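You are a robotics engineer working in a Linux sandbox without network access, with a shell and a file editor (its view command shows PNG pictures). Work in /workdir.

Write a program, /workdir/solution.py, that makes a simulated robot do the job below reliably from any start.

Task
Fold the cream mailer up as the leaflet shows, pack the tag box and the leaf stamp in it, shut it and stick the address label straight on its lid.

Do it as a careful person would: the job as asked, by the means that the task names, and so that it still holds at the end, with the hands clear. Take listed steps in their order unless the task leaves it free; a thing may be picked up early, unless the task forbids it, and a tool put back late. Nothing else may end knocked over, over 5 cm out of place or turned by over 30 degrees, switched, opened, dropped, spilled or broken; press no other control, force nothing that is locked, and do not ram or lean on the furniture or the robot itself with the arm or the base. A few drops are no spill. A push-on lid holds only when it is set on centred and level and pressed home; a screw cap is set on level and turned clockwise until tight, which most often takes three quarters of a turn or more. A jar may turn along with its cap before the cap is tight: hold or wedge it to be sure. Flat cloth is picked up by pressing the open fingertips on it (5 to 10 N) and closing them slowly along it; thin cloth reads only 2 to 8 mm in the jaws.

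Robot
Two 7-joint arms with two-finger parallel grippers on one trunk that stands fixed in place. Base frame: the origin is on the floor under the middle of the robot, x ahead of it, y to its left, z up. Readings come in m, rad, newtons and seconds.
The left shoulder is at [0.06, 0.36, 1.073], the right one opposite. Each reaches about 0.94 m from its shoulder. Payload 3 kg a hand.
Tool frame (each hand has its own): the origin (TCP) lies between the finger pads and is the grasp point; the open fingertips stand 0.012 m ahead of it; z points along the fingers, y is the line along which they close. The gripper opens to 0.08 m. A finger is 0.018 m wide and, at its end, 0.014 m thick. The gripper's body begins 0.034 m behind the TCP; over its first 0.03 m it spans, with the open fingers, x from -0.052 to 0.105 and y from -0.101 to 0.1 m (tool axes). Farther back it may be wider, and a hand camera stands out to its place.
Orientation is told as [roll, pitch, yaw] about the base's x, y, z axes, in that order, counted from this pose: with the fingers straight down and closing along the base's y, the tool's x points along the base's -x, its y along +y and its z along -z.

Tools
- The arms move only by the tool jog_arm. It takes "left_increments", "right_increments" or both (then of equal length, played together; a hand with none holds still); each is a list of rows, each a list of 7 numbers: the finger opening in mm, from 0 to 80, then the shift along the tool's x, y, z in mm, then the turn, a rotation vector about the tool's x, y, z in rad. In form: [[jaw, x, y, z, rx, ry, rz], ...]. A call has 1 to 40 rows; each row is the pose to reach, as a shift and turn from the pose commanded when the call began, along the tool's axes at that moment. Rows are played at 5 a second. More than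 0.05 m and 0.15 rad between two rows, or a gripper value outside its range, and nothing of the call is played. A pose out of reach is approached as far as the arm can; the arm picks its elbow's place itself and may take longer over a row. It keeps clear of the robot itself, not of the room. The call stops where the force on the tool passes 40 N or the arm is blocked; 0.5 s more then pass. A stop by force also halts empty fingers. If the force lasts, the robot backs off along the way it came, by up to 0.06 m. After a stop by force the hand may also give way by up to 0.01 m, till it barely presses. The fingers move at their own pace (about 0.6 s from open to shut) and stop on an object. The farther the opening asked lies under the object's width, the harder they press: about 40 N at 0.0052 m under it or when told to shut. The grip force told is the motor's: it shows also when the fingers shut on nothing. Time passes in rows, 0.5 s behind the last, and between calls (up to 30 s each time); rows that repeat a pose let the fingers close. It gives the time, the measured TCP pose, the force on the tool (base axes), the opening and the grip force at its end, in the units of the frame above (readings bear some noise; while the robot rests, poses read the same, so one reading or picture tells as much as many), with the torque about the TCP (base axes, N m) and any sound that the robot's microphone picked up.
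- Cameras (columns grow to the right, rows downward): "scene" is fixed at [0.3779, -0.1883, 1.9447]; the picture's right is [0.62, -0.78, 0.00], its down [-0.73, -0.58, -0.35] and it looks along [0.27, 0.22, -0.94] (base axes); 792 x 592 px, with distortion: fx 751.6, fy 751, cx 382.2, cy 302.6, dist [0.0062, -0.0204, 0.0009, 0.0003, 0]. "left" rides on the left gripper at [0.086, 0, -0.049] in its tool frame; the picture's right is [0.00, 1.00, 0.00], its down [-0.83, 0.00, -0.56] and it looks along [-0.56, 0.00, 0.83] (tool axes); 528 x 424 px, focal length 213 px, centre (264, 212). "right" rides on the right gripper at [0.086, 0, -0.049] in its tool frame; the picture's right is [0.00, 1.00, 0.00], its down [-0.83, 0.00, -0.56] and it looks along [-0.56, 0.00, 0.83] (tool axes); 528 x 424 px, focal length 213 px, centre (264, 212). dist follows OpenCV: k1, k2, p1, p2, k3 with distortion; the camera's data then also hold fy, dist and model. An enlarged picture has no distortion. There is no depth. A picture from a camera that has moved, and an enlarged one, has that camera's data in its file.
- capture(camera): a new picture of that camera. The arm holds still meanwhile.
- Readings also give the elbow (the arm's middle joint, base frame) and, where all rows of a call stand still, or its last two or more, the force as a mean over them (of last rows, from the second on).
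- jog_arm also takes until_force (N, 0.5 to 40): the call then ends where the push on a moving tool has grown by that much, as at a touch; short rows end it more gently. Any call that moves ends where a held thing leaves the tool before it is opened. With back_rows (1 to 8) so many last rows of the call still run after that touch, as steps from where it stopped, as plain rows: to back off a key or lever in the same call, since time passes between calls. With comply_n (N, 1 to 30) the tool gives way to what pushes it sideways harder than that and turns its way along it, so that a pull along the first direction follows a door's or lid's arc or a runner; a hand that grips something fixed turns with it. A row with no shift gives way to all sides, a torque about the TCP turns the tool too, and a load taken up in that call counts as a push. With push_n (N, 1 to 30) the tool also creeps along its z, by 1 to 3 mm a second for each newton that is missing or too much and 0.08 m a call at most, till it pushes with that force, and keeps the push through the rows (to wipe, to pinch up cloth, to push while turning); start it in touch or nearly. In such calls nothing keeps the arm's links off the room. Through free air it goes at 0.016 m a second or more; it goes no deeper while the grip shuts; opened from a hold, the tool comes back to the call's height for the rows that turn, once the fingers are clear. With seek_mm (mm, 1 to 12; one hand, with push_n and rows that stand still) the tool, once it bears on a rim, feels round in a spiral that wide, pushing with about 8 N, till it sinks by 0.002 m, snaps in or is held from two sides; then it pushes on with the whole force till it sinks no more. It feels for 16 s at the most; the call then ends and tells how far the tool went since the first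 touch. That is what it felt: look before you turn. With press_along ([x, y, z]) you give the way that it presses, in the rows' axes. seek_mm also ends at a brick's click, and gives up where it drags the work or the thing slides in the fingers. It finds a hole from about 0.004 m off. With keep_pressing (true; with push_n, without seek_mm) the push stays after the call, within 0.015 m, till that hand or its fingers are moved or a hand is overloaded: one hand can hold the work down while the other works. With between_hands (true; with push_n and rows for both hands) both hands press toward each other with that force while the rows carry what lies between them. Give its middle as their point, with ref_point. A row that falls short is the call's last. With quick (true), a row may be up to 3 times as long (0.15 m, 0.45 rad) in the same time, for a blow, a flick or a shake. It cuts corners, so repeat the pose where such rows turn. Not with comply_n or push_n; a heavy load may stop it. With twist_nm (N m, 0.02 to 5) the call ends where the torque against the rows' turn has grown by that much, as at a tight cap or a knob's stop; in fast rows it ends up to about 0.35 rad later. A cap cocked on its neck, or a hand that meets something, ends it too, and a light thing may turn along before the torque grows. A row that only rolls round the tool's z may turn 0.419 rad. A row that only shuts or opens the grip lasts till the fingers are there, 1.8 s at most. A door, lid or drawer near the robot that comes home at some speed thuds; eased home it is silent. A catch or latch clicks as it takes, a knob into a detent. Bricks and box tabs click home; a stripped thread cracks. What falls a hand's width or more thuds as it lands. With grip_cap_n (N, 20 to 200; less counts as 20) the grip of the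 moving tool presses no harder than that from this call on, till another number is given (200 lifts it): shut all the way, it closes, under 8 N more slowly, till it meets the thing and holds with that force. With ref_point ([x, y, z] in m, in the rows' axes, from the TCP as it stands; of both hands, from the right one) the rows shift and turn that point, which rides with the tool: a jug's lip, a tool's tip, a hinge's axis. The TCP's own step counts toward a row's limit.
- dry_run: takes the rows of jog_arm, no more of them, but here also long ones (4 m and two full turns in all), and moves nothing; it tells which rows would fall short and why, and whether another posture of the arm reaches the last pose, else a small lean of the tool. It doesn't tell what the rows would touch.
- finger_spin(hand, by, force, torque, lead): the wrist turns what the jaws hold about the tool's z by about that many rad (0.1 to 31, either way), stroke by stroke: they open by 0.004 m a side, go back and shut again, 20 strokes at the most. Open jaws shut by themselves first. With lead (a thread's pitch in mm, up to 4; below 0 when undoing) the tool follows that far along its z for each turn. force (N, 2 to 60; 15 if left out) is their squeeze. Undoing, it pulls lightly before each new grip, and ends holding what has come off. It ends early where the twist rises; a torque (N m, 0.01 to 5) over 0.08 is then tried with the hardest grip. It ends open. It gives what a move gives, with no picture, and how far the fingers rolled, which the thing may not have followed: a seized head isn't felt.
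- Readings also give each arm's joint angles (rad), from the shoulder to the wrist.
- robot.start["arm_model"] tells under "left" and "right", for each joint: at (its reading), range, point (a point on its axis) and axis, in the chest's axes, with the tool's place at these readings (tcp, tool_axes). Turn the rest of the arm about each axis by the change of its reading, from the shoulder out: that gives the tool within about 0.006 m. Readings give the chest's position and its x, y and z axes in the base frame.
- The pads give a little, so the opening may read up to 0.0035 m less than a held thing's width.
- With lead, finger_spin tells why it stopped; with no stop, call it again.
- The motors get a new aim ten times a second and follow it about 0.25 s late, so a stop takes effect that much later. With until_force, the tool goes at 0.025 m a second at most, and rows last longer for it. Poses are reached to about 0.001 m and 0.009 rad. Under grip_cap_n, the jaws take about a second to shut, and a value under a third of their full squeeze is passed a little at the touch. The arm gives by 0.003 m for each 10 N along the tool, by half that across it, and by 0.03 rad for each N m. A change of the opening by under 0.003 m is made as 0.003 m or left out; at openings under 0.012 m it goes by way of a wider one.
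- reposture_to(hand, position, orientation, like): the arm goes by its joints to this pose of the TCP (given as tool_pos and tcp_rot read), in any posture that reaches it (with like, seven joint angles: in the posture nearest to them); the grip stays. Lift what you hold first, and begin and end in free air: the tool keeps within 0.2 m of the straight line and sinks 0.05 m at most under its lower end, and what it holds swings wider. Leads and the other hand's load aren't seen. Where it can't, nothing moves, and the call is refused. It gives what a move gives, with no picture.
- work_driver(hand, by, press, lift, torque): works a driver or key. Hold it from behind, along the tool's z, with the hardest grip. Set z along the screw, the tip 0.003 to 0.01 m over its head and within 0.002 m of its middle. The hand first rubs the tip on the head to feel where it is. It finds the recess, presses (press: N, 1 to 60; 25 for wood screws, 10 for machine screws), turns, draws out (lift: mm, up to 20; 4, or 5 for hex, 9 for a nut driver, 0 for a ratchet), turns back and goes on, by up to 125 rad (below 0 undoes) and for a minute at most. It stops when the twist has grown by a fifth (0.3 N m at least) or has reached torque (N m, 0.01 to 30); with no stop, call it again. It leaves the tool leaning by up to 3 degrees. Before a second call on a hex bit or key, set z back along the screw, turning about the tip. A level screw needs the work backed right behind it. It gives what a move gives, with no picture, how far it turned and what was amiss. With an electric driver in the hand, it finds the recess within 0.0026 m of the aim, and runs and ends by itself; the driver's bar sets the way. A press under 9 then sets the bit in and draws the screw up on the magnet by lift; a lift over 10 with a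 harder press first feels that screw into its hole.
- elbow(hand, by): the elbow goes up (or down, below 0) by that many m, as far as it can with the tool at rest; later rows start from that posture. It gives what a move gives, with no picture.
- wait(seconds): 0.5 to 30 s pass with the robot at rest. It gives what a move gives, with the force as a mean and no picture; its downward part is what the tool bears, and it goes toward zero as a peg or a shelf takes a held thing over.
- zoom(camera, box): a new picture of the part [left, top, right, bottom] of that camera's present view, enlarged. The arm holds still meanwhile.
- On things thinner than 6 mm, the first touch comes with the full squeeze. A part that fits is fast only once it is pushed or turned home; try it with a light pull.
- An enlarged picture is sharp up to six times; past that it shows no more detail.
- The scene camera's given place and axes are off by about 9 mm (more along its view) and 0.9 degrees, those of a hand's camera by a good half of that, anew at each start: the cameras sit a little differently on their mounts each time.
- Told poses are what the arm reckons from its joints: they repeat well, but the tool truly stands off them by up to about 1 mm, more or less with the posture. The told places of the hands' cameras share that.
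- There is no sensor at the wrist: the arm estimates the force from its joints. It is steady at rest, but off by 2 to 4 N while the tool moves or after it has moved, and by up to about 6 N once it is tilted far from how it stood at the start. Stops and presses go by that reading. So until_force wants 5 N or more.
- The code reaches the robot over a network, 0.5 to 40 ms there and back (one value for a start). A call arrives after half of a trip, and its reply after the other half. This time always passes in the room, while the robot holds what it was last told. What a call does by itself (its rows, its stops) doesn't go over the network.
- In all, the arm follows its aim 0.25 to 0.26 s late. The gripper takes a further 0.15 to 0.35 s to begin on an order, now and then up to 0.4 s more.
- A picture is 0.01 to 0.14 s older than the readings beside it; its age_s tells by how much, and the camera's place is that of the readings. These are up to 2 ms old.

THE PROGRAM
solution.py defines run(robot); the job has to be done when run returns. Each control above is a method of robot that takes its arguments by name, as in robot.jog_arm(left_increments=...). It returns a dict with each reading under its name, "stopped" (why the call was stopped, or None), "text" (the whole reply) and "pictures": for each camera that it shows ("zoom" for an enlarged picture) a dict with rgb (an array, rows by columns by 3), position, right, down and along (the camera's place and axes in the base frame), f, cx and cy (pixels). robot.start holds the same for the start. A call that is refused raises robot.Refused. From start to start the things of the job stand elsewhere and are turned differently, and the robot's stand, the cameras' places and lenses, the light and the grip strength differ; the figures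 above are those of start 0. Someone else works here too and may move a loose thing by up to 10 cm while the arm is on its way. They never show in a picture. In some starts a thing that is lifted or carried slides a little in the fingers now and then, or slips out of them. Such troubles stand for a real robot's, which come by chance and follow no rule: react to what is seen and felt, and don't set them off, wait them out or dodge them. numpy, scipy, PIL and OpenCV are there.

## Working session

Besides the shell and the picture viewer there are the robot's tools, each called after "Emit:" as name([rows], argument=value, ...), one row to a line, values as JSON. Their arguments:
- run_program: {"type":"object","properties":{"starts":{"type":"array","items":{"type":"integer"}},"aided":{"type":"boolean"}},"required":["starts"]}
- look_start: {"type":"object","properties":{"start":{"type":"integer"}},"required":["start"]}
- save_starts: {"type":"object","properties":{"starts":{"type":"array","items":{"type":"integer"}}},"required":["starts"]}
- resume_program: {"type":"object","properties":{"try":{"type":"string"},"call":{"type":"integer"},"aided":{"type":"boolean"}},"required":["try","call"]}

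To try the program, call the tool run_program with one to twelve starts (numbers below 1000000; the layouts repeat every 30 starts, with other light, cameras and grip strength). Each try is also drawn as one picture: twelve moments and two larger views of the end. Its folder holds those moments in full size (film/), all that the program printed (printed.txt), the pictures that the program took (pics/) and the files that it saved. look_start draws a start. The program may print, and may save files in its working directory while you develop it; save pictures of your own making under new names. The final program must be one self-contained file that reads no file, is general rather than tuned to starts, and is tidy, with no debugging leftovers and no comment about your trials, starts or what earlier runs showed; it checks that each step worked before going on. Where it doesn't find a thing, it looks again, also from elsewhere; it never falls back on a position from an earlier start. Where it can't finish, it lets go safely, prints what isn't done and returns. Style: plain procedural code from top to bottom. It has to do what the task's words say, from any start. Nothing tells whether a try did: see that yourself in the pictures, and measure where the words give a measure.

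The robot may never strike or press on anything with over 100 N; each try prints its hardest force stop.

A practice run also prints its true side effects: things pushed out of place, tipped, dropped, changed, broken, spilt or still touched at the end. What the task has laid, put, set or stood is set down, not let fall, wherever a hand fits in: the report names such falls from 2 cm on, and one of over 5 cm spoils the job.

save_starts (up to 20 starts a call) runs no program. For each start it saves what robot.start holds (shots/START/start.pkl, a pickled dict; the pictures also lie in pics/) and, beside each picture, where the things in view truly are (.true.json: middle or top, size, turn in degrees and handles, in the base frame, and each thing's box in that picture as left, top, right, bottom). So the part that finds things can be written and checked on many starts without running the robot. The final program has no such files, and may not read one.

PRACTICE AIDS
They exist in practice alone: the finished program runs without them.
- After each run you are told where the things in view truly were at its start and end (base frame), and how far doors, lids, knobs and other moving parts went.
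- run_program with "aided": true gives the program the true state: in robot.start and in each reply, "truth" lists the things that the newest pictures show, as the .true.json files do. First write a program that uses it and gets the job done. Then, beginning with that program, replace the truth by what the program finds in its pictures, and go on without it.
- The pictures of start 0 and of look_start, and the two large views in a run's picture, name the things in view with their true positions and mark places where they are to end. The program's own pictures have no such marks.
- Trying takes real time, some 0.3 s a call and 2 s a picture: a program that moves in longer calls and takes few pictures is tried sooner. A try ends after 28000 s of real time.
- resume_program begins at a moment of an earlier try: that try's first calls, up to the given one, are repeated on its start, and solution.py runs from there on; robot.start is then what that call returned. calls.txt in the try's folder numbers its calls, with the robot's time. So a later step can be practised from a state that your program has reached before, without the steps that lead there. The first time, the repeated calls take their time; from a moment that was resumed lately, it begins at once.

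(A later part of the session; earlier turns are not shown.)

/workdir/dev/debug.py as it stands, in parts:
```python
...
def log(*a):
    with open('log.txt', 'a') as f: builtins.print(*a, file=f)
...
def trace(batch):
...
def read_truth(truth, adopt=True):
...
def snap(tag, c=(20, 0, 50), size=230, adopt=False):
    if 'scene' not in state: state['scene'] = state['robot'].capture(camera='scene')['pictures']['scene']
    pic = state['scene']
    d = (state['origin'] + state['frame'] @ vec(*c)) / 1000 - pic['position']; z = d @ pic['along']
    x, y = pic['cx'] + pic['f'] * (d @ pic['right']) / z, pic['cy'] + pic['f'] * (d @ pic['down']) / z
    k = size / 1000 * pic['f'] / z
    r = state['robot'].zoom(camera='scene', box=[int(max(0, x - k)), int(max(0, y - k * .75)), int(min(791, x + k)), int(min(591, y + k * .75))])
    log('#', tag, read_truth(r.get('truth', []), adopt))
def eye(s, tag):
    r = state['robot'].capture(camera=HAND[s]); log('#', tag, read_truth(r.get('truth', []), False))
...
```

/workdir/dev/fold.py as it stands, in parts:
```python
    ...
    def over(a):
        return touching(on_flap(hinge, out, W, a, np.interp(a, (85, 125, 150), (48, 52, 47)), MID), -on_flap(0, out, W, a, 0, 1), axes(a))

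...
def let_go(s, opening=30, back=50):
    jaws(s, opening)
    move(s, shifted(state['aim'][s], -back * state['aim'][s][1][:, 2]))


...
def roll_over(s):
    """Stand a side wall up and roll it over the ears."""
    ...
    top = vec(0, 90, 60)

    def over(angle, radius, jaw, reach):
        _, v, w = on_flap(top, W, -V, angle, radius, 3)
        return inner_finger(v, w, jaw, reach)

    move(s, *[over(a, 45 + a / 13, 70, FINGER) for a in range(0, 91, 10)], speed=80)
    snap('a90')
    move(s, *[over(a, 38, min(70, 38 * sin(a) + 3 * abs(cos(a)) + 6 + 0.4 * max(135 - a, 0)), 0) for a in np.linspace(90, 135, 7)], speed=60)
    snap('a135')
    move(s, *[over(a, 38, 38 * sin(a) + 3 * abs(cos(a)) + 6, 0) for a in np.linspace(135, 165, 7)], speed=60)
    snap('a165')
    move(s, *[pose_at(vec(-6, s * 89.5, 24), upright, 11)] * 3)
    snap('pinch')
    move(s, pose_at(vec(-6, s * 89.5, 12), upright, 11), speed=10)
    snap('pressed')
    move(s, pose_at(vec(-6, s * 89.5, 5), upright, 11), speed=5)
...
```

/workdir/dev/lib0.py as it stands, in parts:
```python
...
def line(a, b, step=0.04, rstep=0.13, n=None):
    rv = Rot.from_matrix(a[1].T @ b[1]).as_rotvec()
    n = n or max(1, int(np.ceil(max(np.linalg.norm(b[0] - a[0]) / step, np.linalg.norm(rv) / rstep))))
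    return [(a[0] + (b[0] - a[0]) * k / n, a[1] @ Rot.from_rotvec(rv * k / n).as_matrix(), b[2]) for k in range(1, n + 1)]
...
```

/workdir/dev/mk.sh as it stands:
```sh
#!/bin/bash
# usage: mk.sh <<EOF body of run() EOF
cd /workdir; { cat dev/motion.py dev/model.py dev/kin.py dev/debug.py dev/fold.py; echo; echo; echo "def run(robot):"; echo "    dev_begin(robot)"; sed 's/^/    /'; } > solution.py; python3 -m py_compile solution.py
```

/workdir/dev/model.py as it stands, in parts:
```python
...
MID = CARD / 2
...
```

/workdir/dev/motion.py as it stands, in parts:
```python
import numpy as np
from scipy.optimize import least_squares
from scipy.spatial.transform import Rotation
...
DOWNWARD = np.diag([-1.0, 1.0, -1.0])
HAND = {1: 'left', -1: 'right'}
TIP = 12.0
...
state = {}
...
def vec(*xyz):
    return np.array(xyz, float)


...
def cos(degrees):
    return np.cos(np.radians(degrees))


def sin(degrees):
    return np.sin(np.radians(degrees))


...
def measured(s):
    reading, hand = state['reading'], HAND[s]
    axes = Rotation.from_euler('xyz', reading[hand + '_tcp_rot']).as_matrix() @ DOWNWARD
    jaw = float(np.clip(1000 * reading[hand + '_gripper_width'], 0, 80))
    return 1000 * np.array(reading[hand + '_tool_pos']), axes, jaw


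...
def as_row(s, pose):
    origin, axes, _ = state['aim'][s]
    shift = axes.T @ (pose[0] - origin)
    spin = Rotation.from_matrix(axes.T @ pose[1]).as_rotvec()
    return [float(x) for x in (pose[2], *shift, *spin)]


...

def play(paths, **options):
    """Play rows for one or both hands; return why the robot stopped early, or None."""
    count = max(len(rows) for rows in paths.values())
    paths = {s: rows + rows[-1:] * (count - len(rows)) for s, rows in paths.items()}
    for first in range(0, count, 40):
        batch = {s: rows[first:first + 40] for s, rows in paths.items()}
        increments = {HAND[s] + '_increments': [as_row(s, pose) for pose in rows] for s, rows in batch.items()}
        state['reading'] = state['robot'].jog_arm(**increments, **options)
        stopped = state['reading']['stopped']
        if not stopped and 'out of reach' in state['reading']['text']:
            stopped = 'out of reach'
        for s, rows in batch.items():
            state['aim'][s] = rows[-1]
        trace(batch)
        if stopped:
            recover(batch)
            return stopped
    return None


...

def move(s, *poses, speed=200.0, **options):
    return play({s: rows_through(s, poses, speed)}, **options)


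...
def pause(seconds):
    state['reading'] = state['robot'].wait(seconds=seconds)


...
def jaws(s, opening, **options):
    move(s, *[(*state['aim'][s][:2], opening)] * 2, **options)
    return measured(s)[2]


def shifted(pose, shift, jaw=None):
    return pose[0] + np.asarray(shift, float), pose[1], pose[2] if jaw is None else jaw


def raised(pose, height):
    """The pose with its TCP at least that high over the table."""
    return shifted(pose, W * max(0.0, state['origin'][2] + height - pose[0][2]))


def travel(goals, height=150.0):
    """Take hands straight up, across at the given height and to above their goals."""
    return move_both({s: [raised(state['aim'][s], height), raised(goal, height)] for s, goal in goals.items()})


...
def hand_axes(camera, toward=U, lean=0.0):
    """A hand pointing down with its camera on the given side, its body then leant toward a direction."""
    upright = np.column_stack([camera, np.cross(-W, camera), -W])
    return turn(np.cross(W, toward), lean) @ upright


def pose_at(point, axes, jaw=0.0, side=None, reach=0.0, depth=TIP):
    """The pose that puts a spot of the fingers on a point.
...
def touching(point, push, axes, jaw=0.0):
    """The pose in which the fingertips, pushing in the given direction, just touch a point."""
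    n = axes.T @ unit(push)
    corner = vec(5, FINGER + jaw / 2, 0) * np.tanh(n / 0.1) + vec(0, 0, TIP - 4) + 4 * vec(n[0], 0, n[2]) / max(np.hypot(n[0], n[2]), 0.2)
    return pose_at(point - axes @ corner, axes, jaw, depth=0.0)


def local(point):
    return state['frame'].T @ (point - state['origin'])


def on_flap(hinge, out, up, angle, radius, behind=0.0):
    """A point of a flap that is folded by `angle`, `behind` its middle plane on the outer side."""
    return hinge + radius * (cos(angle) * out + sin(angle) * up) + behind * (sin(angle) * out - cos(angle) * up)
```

```bash
cd /workdir
python3 - <<'E'
p='dev/motion.py'; t=open(p).read()
a=t.index('def play('); b=t.index('def move(')
t=t[:a]+'''def play(paths, loose=False, **options):
    """Play rows for one or both hands; return why the robot stopped early, or None.

    With `loose`, the rows go on when card that the fingers were only pushing gets away from them.
    """
    count = max(len(rows) for rows in paths.values())
    paths = {s: rows + rows[-1:] * (count - len(rows)) for s, rows in paths.items()}
    first, repeats, state['heard'] = 0, 0, ''
    while first < count:
        batch = {s: rows[first:first + 40] for s, rows in paths.items()}
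        increments = {HAND[s] + '_increments': [as_row(s, pose) for pose in rows] for s, rows in batch.items()}
        state['reading'] = state['robot'].jog_arm(**increments, **options)
        text, stopped = state['reading']['text'], state['reading']['stopped']
        heard = state['heard'] + ''.join(line for line in text.splitlines() if line.startswith('heard'))
        for s, rows in batch.items():
            state['aim'][s] = rows[-1]
        trace(batch)
        if stopped:
            recover(batch)
        state['heard'] = heard
        if stopped and loose and 'held thing' in stopped and repeats < 4:
            first += int(re.search(r'stopped in row (\\d+)', text).group(1)) - 1
            repeats += 1
        elif stopped or 'out of reach' in text:
            return stopped or 'out of reach'
        else:
            first += 40
    return None


def recover(moved):
    """After a stop the robot aims at where its hands are; a hand that was holding the work presses again."""
    wanted = state['aim']
    state['aim'] = {s: (*measured(s)[:2], wanted[s][2]) for s in HAND}
    for s in HAND:
        if s not in moved and np.linalg.norm(wanted[s][0] - state['aim'][s][0]) > 3 and not state.get('recovering'):
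            state['recovering'] = True
            move(s, wanted[s], speed=15, loose=True)
            state['recovering'] = False


'''+t[b:]
t=t.replace("import numpy as np\n","import re\n\nimport numpy as np\n",1)
open(p,'w').write(t)
p='dev/fold.py'; t=open(p).read()
a=t.index("    move(s, *[over(a, 38, min(70")
t=t[:a]+'''    closing = [over(a, 38, min(70, 38 * sin(a) + 3 * abs(cos(a)) + 6 + 0.4 * (135 - a)), 0) for a in np.linspace(90, 135, 7)]
    move(s, *closing, speed=60, loose=True)

    def astride(w, jaw, v=90.5):
        return pose_at(vec(-6, s * v, w), upright, jaw)

    move(s, astride(33, 28, 83), astride(27, 20), astride(25, 16), astride(19, 16), speed=20, loose=True)
    snap('astride')
    jaws(s, 8, loose=True)
    move(s, astride(6, 8), speed=10, loose=True)
    snap('pressed')
    jaws(s, 11.5, loose=True)
    move(s, astride(5, 11.5), speed=5, loose=True)
    move(s, astride(30, 24), astride(110, 24), speed=100, loose=True)
    snap('rolled')


def hold_front_wall(s, press=0.0):
    grip = pose_at(vec(-60, s * 54, 38), hand_axes(s * V, s * V, 15), 30)
    travel({s: grip}, 110)
    move(s, grip)
    jaws(s, 0)
    if press:
        move(s, shifted(state['aim'][s], -press * W), speed=15)


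def pack(centre, heading, width, height, v):
    """Carry a thing from the board into the box."""
    along = vec(cos(heading), sin(heading), 0)
    axes = hand_axes(-along)
    grip = centre + (height / 2 - 9 + TIP) * W, axes, width + 24.0
    travel({-1: grip}, 130)
    move(-1, shifted(grip, 25 * W))
    move(-1, grip, speed=60)
    held = jaws(-1, 0)
    place = pose_at(vec(2, v, 18), hand_axes(-U))
    travel({-1: place}, 130)
    move(-1, shifted(place, 15 * W), speed=120)
    move(-1, place, speed=30)
    jaws(-1, held + 7)
    move(-1, raised(state['aim'][-1], 130))


def fold_wing(s, lid_u=65):
    axes = hand_axes(s * V, s * V, 65)
    hinge = vec(lid_u, s * 82.6, 122)

    def sweep(angle, give, radius=40):
        return touching(on_flap(hinge + give * U, s * V, -U, angle, radius, MID), -on_flap(0, s * V, -U, angle, 0, 1), axes)

    start = shifted(sweep(0, 0), state['frame'] @ (22 * U))
    aside = shifted(start, state['frame'] @ (s * 40 * V))
    move(s, raised(state['aim'][s], 140), shifted(aside, state['frame'] @ (-70 * U + 10 * W)), aside, start)
    path = [sweep(a, -9 * cos(a)) for a in (*range(0, 150, 10), 154)]
    move(s, *path[:5], speed=60); snap('wing 40')
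    move(s, *path[5:10], speed=60); snap('wing 90')
    move(s, *path[10:], speed=60)
    snap('wing flat')
    pause(10)
    move(s, *path[:7:-1], shifted(path[8], state['frame'] @ (s * 50 * V)), speed=100)
    snap('wing set')
'''
open(p,'w').write(t)
E
tail -26 runs/047_start2/calls.txt | tail -3
dev/mk.sh <<'E'
state['aim'][1]=(*state['aim'][1][:2],40.0)
move(1, raised(state['aim'][1],110))
hold_front_wall(1, 5)
jaws(-1,40); state['aim'][-1]=shifted(state['aim'][-1], -10.5*W)
move(-1, shifted(state['aim'][-1], 10*W-70*state['aim'][-1][1][:,2]))
snap('swapped', adopt=True)
move(-1, pose_at(vec(-6,-200,150), hand_axes(-U,-V,25),70))
roll_over(-1)
let_go(1,26,60)
move(1, pose_at(vec(-30,230,130), hand_axes(V,V,15),26))
r=robot.capture(camera='scene'); read_truth(r['truth'], False); snap('box', adopt=True)
move(-1, (vec(450,-290,920), DOWNWARD, 60.0)); eye(-1,'items')
for name,width,height,v in (('tag box',48,17,28),('leaf stamp',45,18,-30)):
    x=state['true'][name]; log(x)
    pack(1000*vec(*x['centre']), (x['yaw']+45)%90-45, width, height, v)
    eye(-1,'packed'); log(local(1000*vec(*state['true'][name]['centre'])), state['true'][name])
move(-1, pose_at(vec(-10,-150,140), hand_axes(-V,-V,30),0))
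hold_front_wall(1, 5)
fold_wing(-1)
let_go(1,26,60)
move(1, pose_at(vec(-30,170,140), hand_axes(V,V,45),0))
move(-1, pose_at(vec(-59,-120,140), hand_axes(-V,-V,15),30))
hold_front_wall(-1, 5)
fold_wing(1)
let_go(-1,26,60)
move(-1, pose_at(vec(-59,-200,140), hand_axes(-V,-V,15),30))
snap('end')
E
```

```text
176 305.7 s capture
177 307.0 s jog_arm
178 307.0 s capture
```

Emit:
resume_program(try="047_start2", call=178, aided=true)

```text
start 2: the program ran to its end; ended at 459 s after 98 calls; force stops 0; side effects: none; picture: runs/048_start2/film.png
truly, at the start (base frame, m): cream mailer middle [0.508, 0.133, 0.741], turned -90.0 degrees; tag box middle [0.445, -0.241, 0.757], turned 5.0 degrees; cream mailer inside top [0.512, 0.133, 0.743], turned -90.0 degrees; leaf stamp middle [0.454, -0.341, 0.758], turned -81.0 degrees; address label middle [0.58, -0.279, 0.824], turned -85.0 degrees; label feeder middle [0.63, -0.275, 0.786], turned -85.0 degrees; brown project board middle [0.544, -0.283, 0.744], turned -85.0 degrees; cream mailer right outer wall middle [0.508, 0.01, 0.741], turned to -0.0 degrees (shut 90.0, open 0.0); cream mailer back wall middle [0.597, 0.132, 0.741], turned to -0.0 degrees (shut 90.0, open 0.0); cream mailer front wall middle [0.42, 0.133, 0.741], turned to 0.0 degrees (shut 90.0, open 0.0); cream mailer right wall top middle [0.508, -0.023, 0.741], turned to 0.0 degrees (shut 90.0, open 0.0); cream mailer right back ear middle [0.595, 0.016, 0.741], turned to 0.0 degrees (shut 90.0, open 0.0); cream mailer right front ear middle [0.421, 0.017, 0.741], turned to -0.0 degrees (shut 90.0, open 0.0); cream mailer right inner wall middle [0.508, -0.055, 0.741], turned to 0.0 degrees (shut 90.0, open 0.0); cream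 mailer left outer wall middle [0.509, 0.256, 0.741], turned to -0.0 degrees (shut 90.0, open 0.0); cream mailer lid middle [0.684, 0.132, 0.741], turned to -0.0 degrees (shut 90.0, open 0.0)
truly, at the end (base frame, m): cream mailer middle [0.523, 0.138, 0.741], turned -88.0 degrees; tag box middle [0.524, 0.166, 0.751], turned 2.0 degrees; cream mailer inside top [0.527, 0.138, 0.743], turned -88.0 degrees; leaf stamp middle [0.526, 0.109, 0.752], turned -88.0 degrees; cream mailer left lid wing middle [0.566, 0.222, 0.861], turned to 90.4 degrees (shut 90.0, open 0.0); cream mailer left wall top middle [0.52, 0.228, 0.801], turned to 87.7 degrees (shut 90.0, open 0.0); cream mailer left outer wall middle [0.52, 0.232, 0.771], turned to 89.5 degrees (shut 90.0, open 0.0); cream mailer left inner wall middle [0.52, 0.225, 0.772], turned to 91.6 degrees (shut 90.0, open 0.0); cream mailer left front ear middle [0.487, 0.227, 0.77], turned to 89.5 degrees (shut 90.0, open 0.0); cream mailer right wall top middle [0.528, 0.002, 0.786], turned to 33.7 degrees (shut 90.0, open 0.0); cream mailer lid middle [0.591, 0.141, 0.858], turned to -1.3 degrees (shut 90.0, open 0.0); cream mailer right inner wall middle [0.527, 0.027, 0.804], turned to 72.5 degrees (shut 90.0, open 0.0); cream mailer tuck flap middle [0.598, 0.141, 0.941], turned to -0.0 degrees (shut 90.0, open 0.0); cream mailer back wall middle [0.584, 0.14, 0.771], turned to 86.4 degrees (shut 90.0, open 0.0); cream mailer right front ear middle [0.493, 0.047, 0.77], turned to 89.1 degrees (shut 90.0, open 0.0); cream mailer right outer wall middle [0.527, 0.024, 0.762], turned to 44.7 degrees (shut 90.0, open 0.0)
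truly, parts that move: cream mailer right outer wall turns from 90 (shut) to 0 (open) degrees: -0 at the start, -0 to 90.6 on the way, 44.7 at the end; cream mailer back wall turns from 90 (shut) to 0 (open) degrees: -0 at the start, -0 to 87.5 on the way, 86.4 at the end; cream mailer front wall turns from 90 (shut) to 0 (open) degrees: 0 at the start, 0 to 91.1 on the way, 89.7 at the end; cream mailer right wall top turns from 90 (shut) to 0 (open) degrees: 0 at the start, -0.3 to 68.9 on the way, 33.7 at the end; cream mailer right back ear turns from 90 (shut) to 0 (open) degrees: 0 at the start, 0 to 90.1 on the way, 88.8 at the end; cream mailer right front ear turns from 90 (shut) to 0 (open) degrees: -0 at the start, -0 to 90.2 on the way, 89.1 at the end; cream mailer right inner wall turns from 90 (shut) to 0 (open) degrees: 0 at the start, 0 to 128.3 on the way, 72.5 at the end; cream mailer left outer wall turns from 90 (shut) to 0 (open) degrees: -0 at the start, -0 to 90.5 on the way, 89.5 at the end
```

```bash
cd /workdir; cut -c1-200 $(ls -d runs/* | tail -1)/log.txt
```

```text
# begin d[0. 0.] dyaw 0.0 z1 tilt 0 B=86 F=88 Lbe=90 Lfe=90 Li=91 Lo=90 Lt=89 Rbe=90 lid=4
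  t308 L[ -6  92 110] j40.6 (rF[ 3  2 22])
  t311 L[-60  57 110] j30.4 (rF[ 2  2 22])
  t312 L[-60  57  50] j30.4 (rF[ 2  1 22])
  t313 L[-60  57  50] j2.8 (rF[ 2  1 22])
  t314 L[-60  57  49] e[ 0.2 -0.4  4. ] F[-2  0 12] j2.8 (rF[ 2  1 22])
  t316 R[ 62 -86 157] j39.7 (lF[-2  0 14])
  t318 R[  60 -137  204] e[-1.9  1.8  0.9] j39.7 (lF[ 0 -2 13])
# swapped d[0. 0.] dyaw 0.0 z1 tilt 0 B=87 F=90 Lbe=90 Lfe=90 Li=91 Lo=90 Lt=89 Rfe=90
  t321 R[  -8 -204  162] e[-1.8  1.3  1.4] F[2 1 3] j69.8 (lF[-1 -2 12])
  t323 R[ -10 -179   48] e[-3.7 -0.1  1.5] j69.8 (lF[-2  1 13])
  t325 R[ -10 -179   48] e[-3.7 -0.3  1.3] j2.5 (lF[-2  0 12])
# inner gripped d[0. 0.] dyaw -0.2 z1 tilt 0 F=90 Lbe=90 Lfe=90 Li=91 Lo=90 Lt=89 Rbe=90 Rfe=90 Ri=55 Ro=3 Rt=6
  t329 R[ -8 -77 112] e[-1.5 -3.5 -0.1] F[  0 -10   3] j2.5 (lF[ 0  3 13]) GAP-14
# chain up d[0.9 3. ] dyaw 0.8 z1 tilt 0 F=90 Lfe=90 Li=91 Lo=90 Lt=89 Rbe=90 Rfe=90 Ri=27 Ro=86
  t336 R[ -8 -78 111] e[-2.1 -4.  -0.4] j60.5 (lF[ 0  3 12]) GAP-14
  t338 R[  -9 -214  102] e[-2.6  0.2  1.8] j70.4 (lF[ 0  2 13])
# behind d[0.9 2. ] dyaw 0.5 z1 tilt 0 B=87 F=90 Lbe=90 Lfe=90 Li=91 Lo=90 Lt=89 Ri=41 Ro=47 Rt=2
  t342 R[ -9 -87  76] e[-3.1  0.2  1.4] j70.4 (lF[ 0  2 12])
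# a90 d[0.9 2. ] dyaw 0.5 z1 tilt 0 F=90 Lfe=90 Li=91 Lo=90 Lt=89 Rbe=90 Rfe=90 Ri=85 Ro=90 Rt=12
  t344 R[ -9 -78  48] e[-2.7  0.5  1. ] j35.0 (lF[ 0  1 12]) GAP7
  t346 R[-10 -87  35] e[-3.7  3.6  4. ] F[4 2 0] j15.5 GAP8 stopped in row 8 (right hand): the held thing left the tool; the commanded pose is now the measured one
  t347 L[-59  56  48] e[ 0.5 -0.8  3.8] F[-1 -1 12] j2.8 GAP6
  t348 R[ -7 -88  33] e[-1.   2.8  2.3] F[0 7 1] j15.5 (lF[ 0 -3 12]) GAP11
# astride d[ 0. -1.] dyaw 0.2 z0 tilt 0 B=87 F=90 Lbe=90 Lfe=90 Li=91 Lo=90 Lt=88 Rbe=90 Rfe=90 Ri=128 Ro=91 Rt=43
  t349 R[ -7 -89  32] F[1 4 1] j10.9 (lF[ 0 -3 12]) GAP11
  t351 R[ -6 -90  31] e[ 0.3  0.7 12.7] F[-7 -4 26] j9.6 (lF[ 1 -3 11]) GAP11
# pressed d[0. 0.] dyaw 0.5 z0 tilt 0 B=88 F=90 Lbe=90 Lfe=90 Li=91 Lo=90 Lt=88 Rbe=90 Rfe=90 Ri=118 Ro=90 Rt=61
  t353 R[ -5 -89  31] e[ 1.1  1.1 13.1] F[2 3 4] j11.5 (lF[-1 -2 12]) GAP11
  t354 R[ -5 -88  30] e[ 1.1  2.2 12.9] F[-2  0 26] j11.5 (lF[ 0 -2 11]) GAP11
  t356 R[ -6 -91 123] j23.6 (lF[-1 -3 12])
# rolled d[ 0. -1.] dyaw 0.5 z1 tilt 0 F=90 Lfe=90 Li=91 Lo=90 Lt=88 Rbe=89 Rfe=89 Ri=73 Ro=52 Rt=34
  t358 L[-59  56  48] e[ 0.9 -0.9  3.8] j25.7
  t359 L[-60  72 102] j25.7
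  t360 L[-30 234 142] j25.7
# box d[0. 0.] dyaw 0.2 z0 tilt 0 B=88 F=90 Lo=90 Lt=88 Rbe=89 Rfe=89 Ri=73 Ro=52 Rt=34
  t363 R[ -52 -424  181] e[1.4 0.4 1.3] j59.5
# items d[0. 0.] dyaw -0.2 z0 tilt 0 Lfe=90 Li=91 Lo=90 Lt=88
{'name': 'tag box', 'centre': [0.445, -0.241, 0.757], 'size': [0.09, 0.048, 0.017], 'yaw': 5.0, 'tilt': 0, 'foot_top_z': [0.749, 0.766]}
  t364 R[ -59 -375  130] e[ 1.4  0.7 -0.1] j71.6
  t365 R[ -59 -376   54] j71.6
  t366 R[ -59 -375   29] e[1.1 1.2 0.7] j71.6
  t368 R[ -59 -375   29] j46.2
  t372 R[  3  28 130] j46.2
  t375 R[ 2 28 45] j46.2
  t376 R[ 2 28 31] j46.2
  t377 R[ 2 28 31] j53.0
  t378 R[  2  28 130] F[-1  3  2] j53.0
# packed d[0. 0.] dyaw -0.2 z0 tilt 0 B=88 F=90 Lfe=90 Li=91 Lo=90 Lt=88 Rbe=89 Rfe=89 Ri=73
[ 1.1 28.  11. ] {'name': 'tag box', 'centre': [0.519, 0.161, 0.751], 'size': [0.09, 0.048, 0.017], 'yaw': -2.0, 'tilt': 0, 'foot_top_z': [0.743, 0.76]}
{'name': 'leaf stamp', 'centre': [0.454, -0.341, 0.758], 'size': [0.045, 0.045, 0.018], 'yaw': -81.0, 'tilt': 0, 'foot_top_z': [0.749, 0.767]}
  t382 R[ -47 -476  131] e[0.8 0.  1.4] j69.1
  t382 R[ -47 -476   56] e[ 1.1 -0.1  1.3] j69.1
  t384 R[ -47 -476   30] j69.1
  t385 R[ -47 -476   31] j44.0
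  t389 R[  2 -30 130] F[2 0 4] j44.0
  t390 R[  3 -30  46] j44.0
  t391 R[  2 -29  32] e[0.3 1.  1.9] F[0 2 6] j44.0
  t393 R[  2 -29  32] e[0.4 0.8 1.7] F[-3  2  8] j51.2
  t394 R[  1 -30 130] j51.2
# packed d[0. 0.] dyaw -0.2 z0 tilt 0 B=88 F=90 Lt=88 Rbe=89 Rfe=89 Ri=73 Ro=45 Rt=34
[  1.9 -29.   12. ] {'name': 'leaf stamp', 'centre': [0.518, 0.104, 0.752], 'size': [0.045, 0.045, 0.018], 'yaw': -92.0, 'tilt': 0, 'foot_top_z': [0.743, 0.761]}
  t397 R[  -9 -155  151] F[2 4 2]
  t398 L[-60  56 110] j29.8
  t399 L[-60  57  49] j29.8
  t401 L[-60  57  49] j2.8
  t402 L[-60  57  49] e[ 0.2 -0.3  4.4] F[-3  2 15] j2.8
  t404 R[ 103 -130  126] (lF[-2  2 15])
  t406 R[  50 -132  122] e[ 2.7 -4.4  1.5] F[ 7 -6  4] (lF[-3  1 15])
# wing 40 d[-1. -1.] dyaw -0.3 z2 tilt 1 F=91 Lfe=90 Li=91 Lo=90 Lt=88 Rbe=89 Rfe=89 Ri=75 Ro=45 Rt=34 Rwg=20 lid=13
  t408 R[ 25 -98 121] (lF[-1  1 13])
# wing 90 d[-1. -0.] dyaw 0.3 z1 tilt 1 F=91 Lfe=90 Li=91 Lo=90 Lt=88 Rbe=89 Rfe=89 Ri=83 Ro=49 Rt=37 Rwg=89
  t410 R[ 40 -61 121] (lF[-2  2 14])
# wing flat d[0. 0.] dyaw 0.8 z0 tilt 0 B=87 F=90 Lfe=90 Li=91 Lo=90 Lt=88 Rbe=89 Ri=73 Rt=34 Rwg=158 lid=-3
  t423 R[  38 -154  122] (lF[-1  1 12])
# wing set d[0. 0.] dyaw 0.9 z1 tilt 0 B=87 F=90 Lfe=90 Li=91 Lo=90 Lt=88 Rbe=89 Rfe=89 Ri=73 Ro=47 Rt=34 Rwg=97
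  t425 L[-59  57  49] e[ 0.6 -0.2  4.3] j25.7
  t426 L[-60  73 102] j25.7
  t427 L[-30 178 149]
  t429 R[ -58 -124  152] j30.1
  t430 R[-59 -56 115] e[0.7 1.4 4.7] ea1.6 F[ 0  0 10] j30.1
  t431 R[-60 -56  50] j30.1
  t433 R[-59 -57  50] j2.8
  t434 R[-59 -57  50] e[0.9 0.1 4.9] F[0 0 9] j2.8
  t436 L[102 130 126] (rF[-1  1 10])
  t438 L[ 48 130 121] e[ 0.1  2.2 -0.2] (rF[-2 -1 11])
# wing 40 d[-0.  1.] dyaw 0.6 z1 tilt 0 F=90 Li=92 Lo=90 Lt=88 Lwg=30 Rbe=89 Rfe=89 Ri=73 Ro=46 Rt=34 Rwg=154 lid=6
  t439 L[ 25  98 121] (rF[ 0  1 10])
# wing 90 d[1. 1.] dyaw -0.0 z0 tilt 0 F=90 Lfe=90 Li=92 Lo=90 Lt=88 Lwg=92 Rbe=89 Rfe=89 Ri=73 Ro=46 Rt=34
  t441 L[ 40  60 121] F[-4  1 -1] (rF[ 1  1 10])
# wing flat d[1. 0.] dyaw -0.3 z1 tilt 0 F=90 Li=92 Lo=90 Lt=88 Lwg=156 Rbe=89 Rfe=89 Ri=73 Ro=46 Rt=34 lid=-3
  t454 L[ 37 154 121] (rF[-1  0  9])
# wing set d[-0.  1.] dyaw 0.3 z0 tilt 0 B=86 F=90 Lfe=90 Li=92 Lo=90 Lt=88 Lwg=91 Rbe=89 Rfe=89 Ri=73 Ro=45 Rt=34
  t456 R[-59 -57  49] e[ 0.9 -0.   4.5] j25.7
  t457 R[-60 -73 102] j25.7
  t458 R[ -59 -203  152] j29.8
# end d[5.8 5.2] dyaw 3.7 z0 tilt 0 B=86 Lfe=90 Li=92 Lo=90 Lt=88 Lwg=90 Rfe=89 Ri=72 Ro=45 Rt=34
```

```bash
cd /workdir; wc -l dev/*.py; cat dev/mk.sh
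```

```text
   25 dev/aid.py
   89 dev/debug.py
  282 dev/fold.py
   33 dev/kin.py
   49 dev/lib0.py
   41 dev/model.py
   14 dev/mont.py
  192 dev/motion.py
   50 dev/off.py
   19 dev/vis.py
  794 total
#!/bin/bash
# usage: mk.sh <<EOF body of run() EOF
cd /workdir; { cat dev/motion.py dev/model.py dev/kin.py dev/debug.py dev/fold.py; echo; echo; echo "def run(robot):"; echo "    dev_begin(robot)"; sed 's/^/    /'; } > solution.py; python3 -m py_compile solution.py
```

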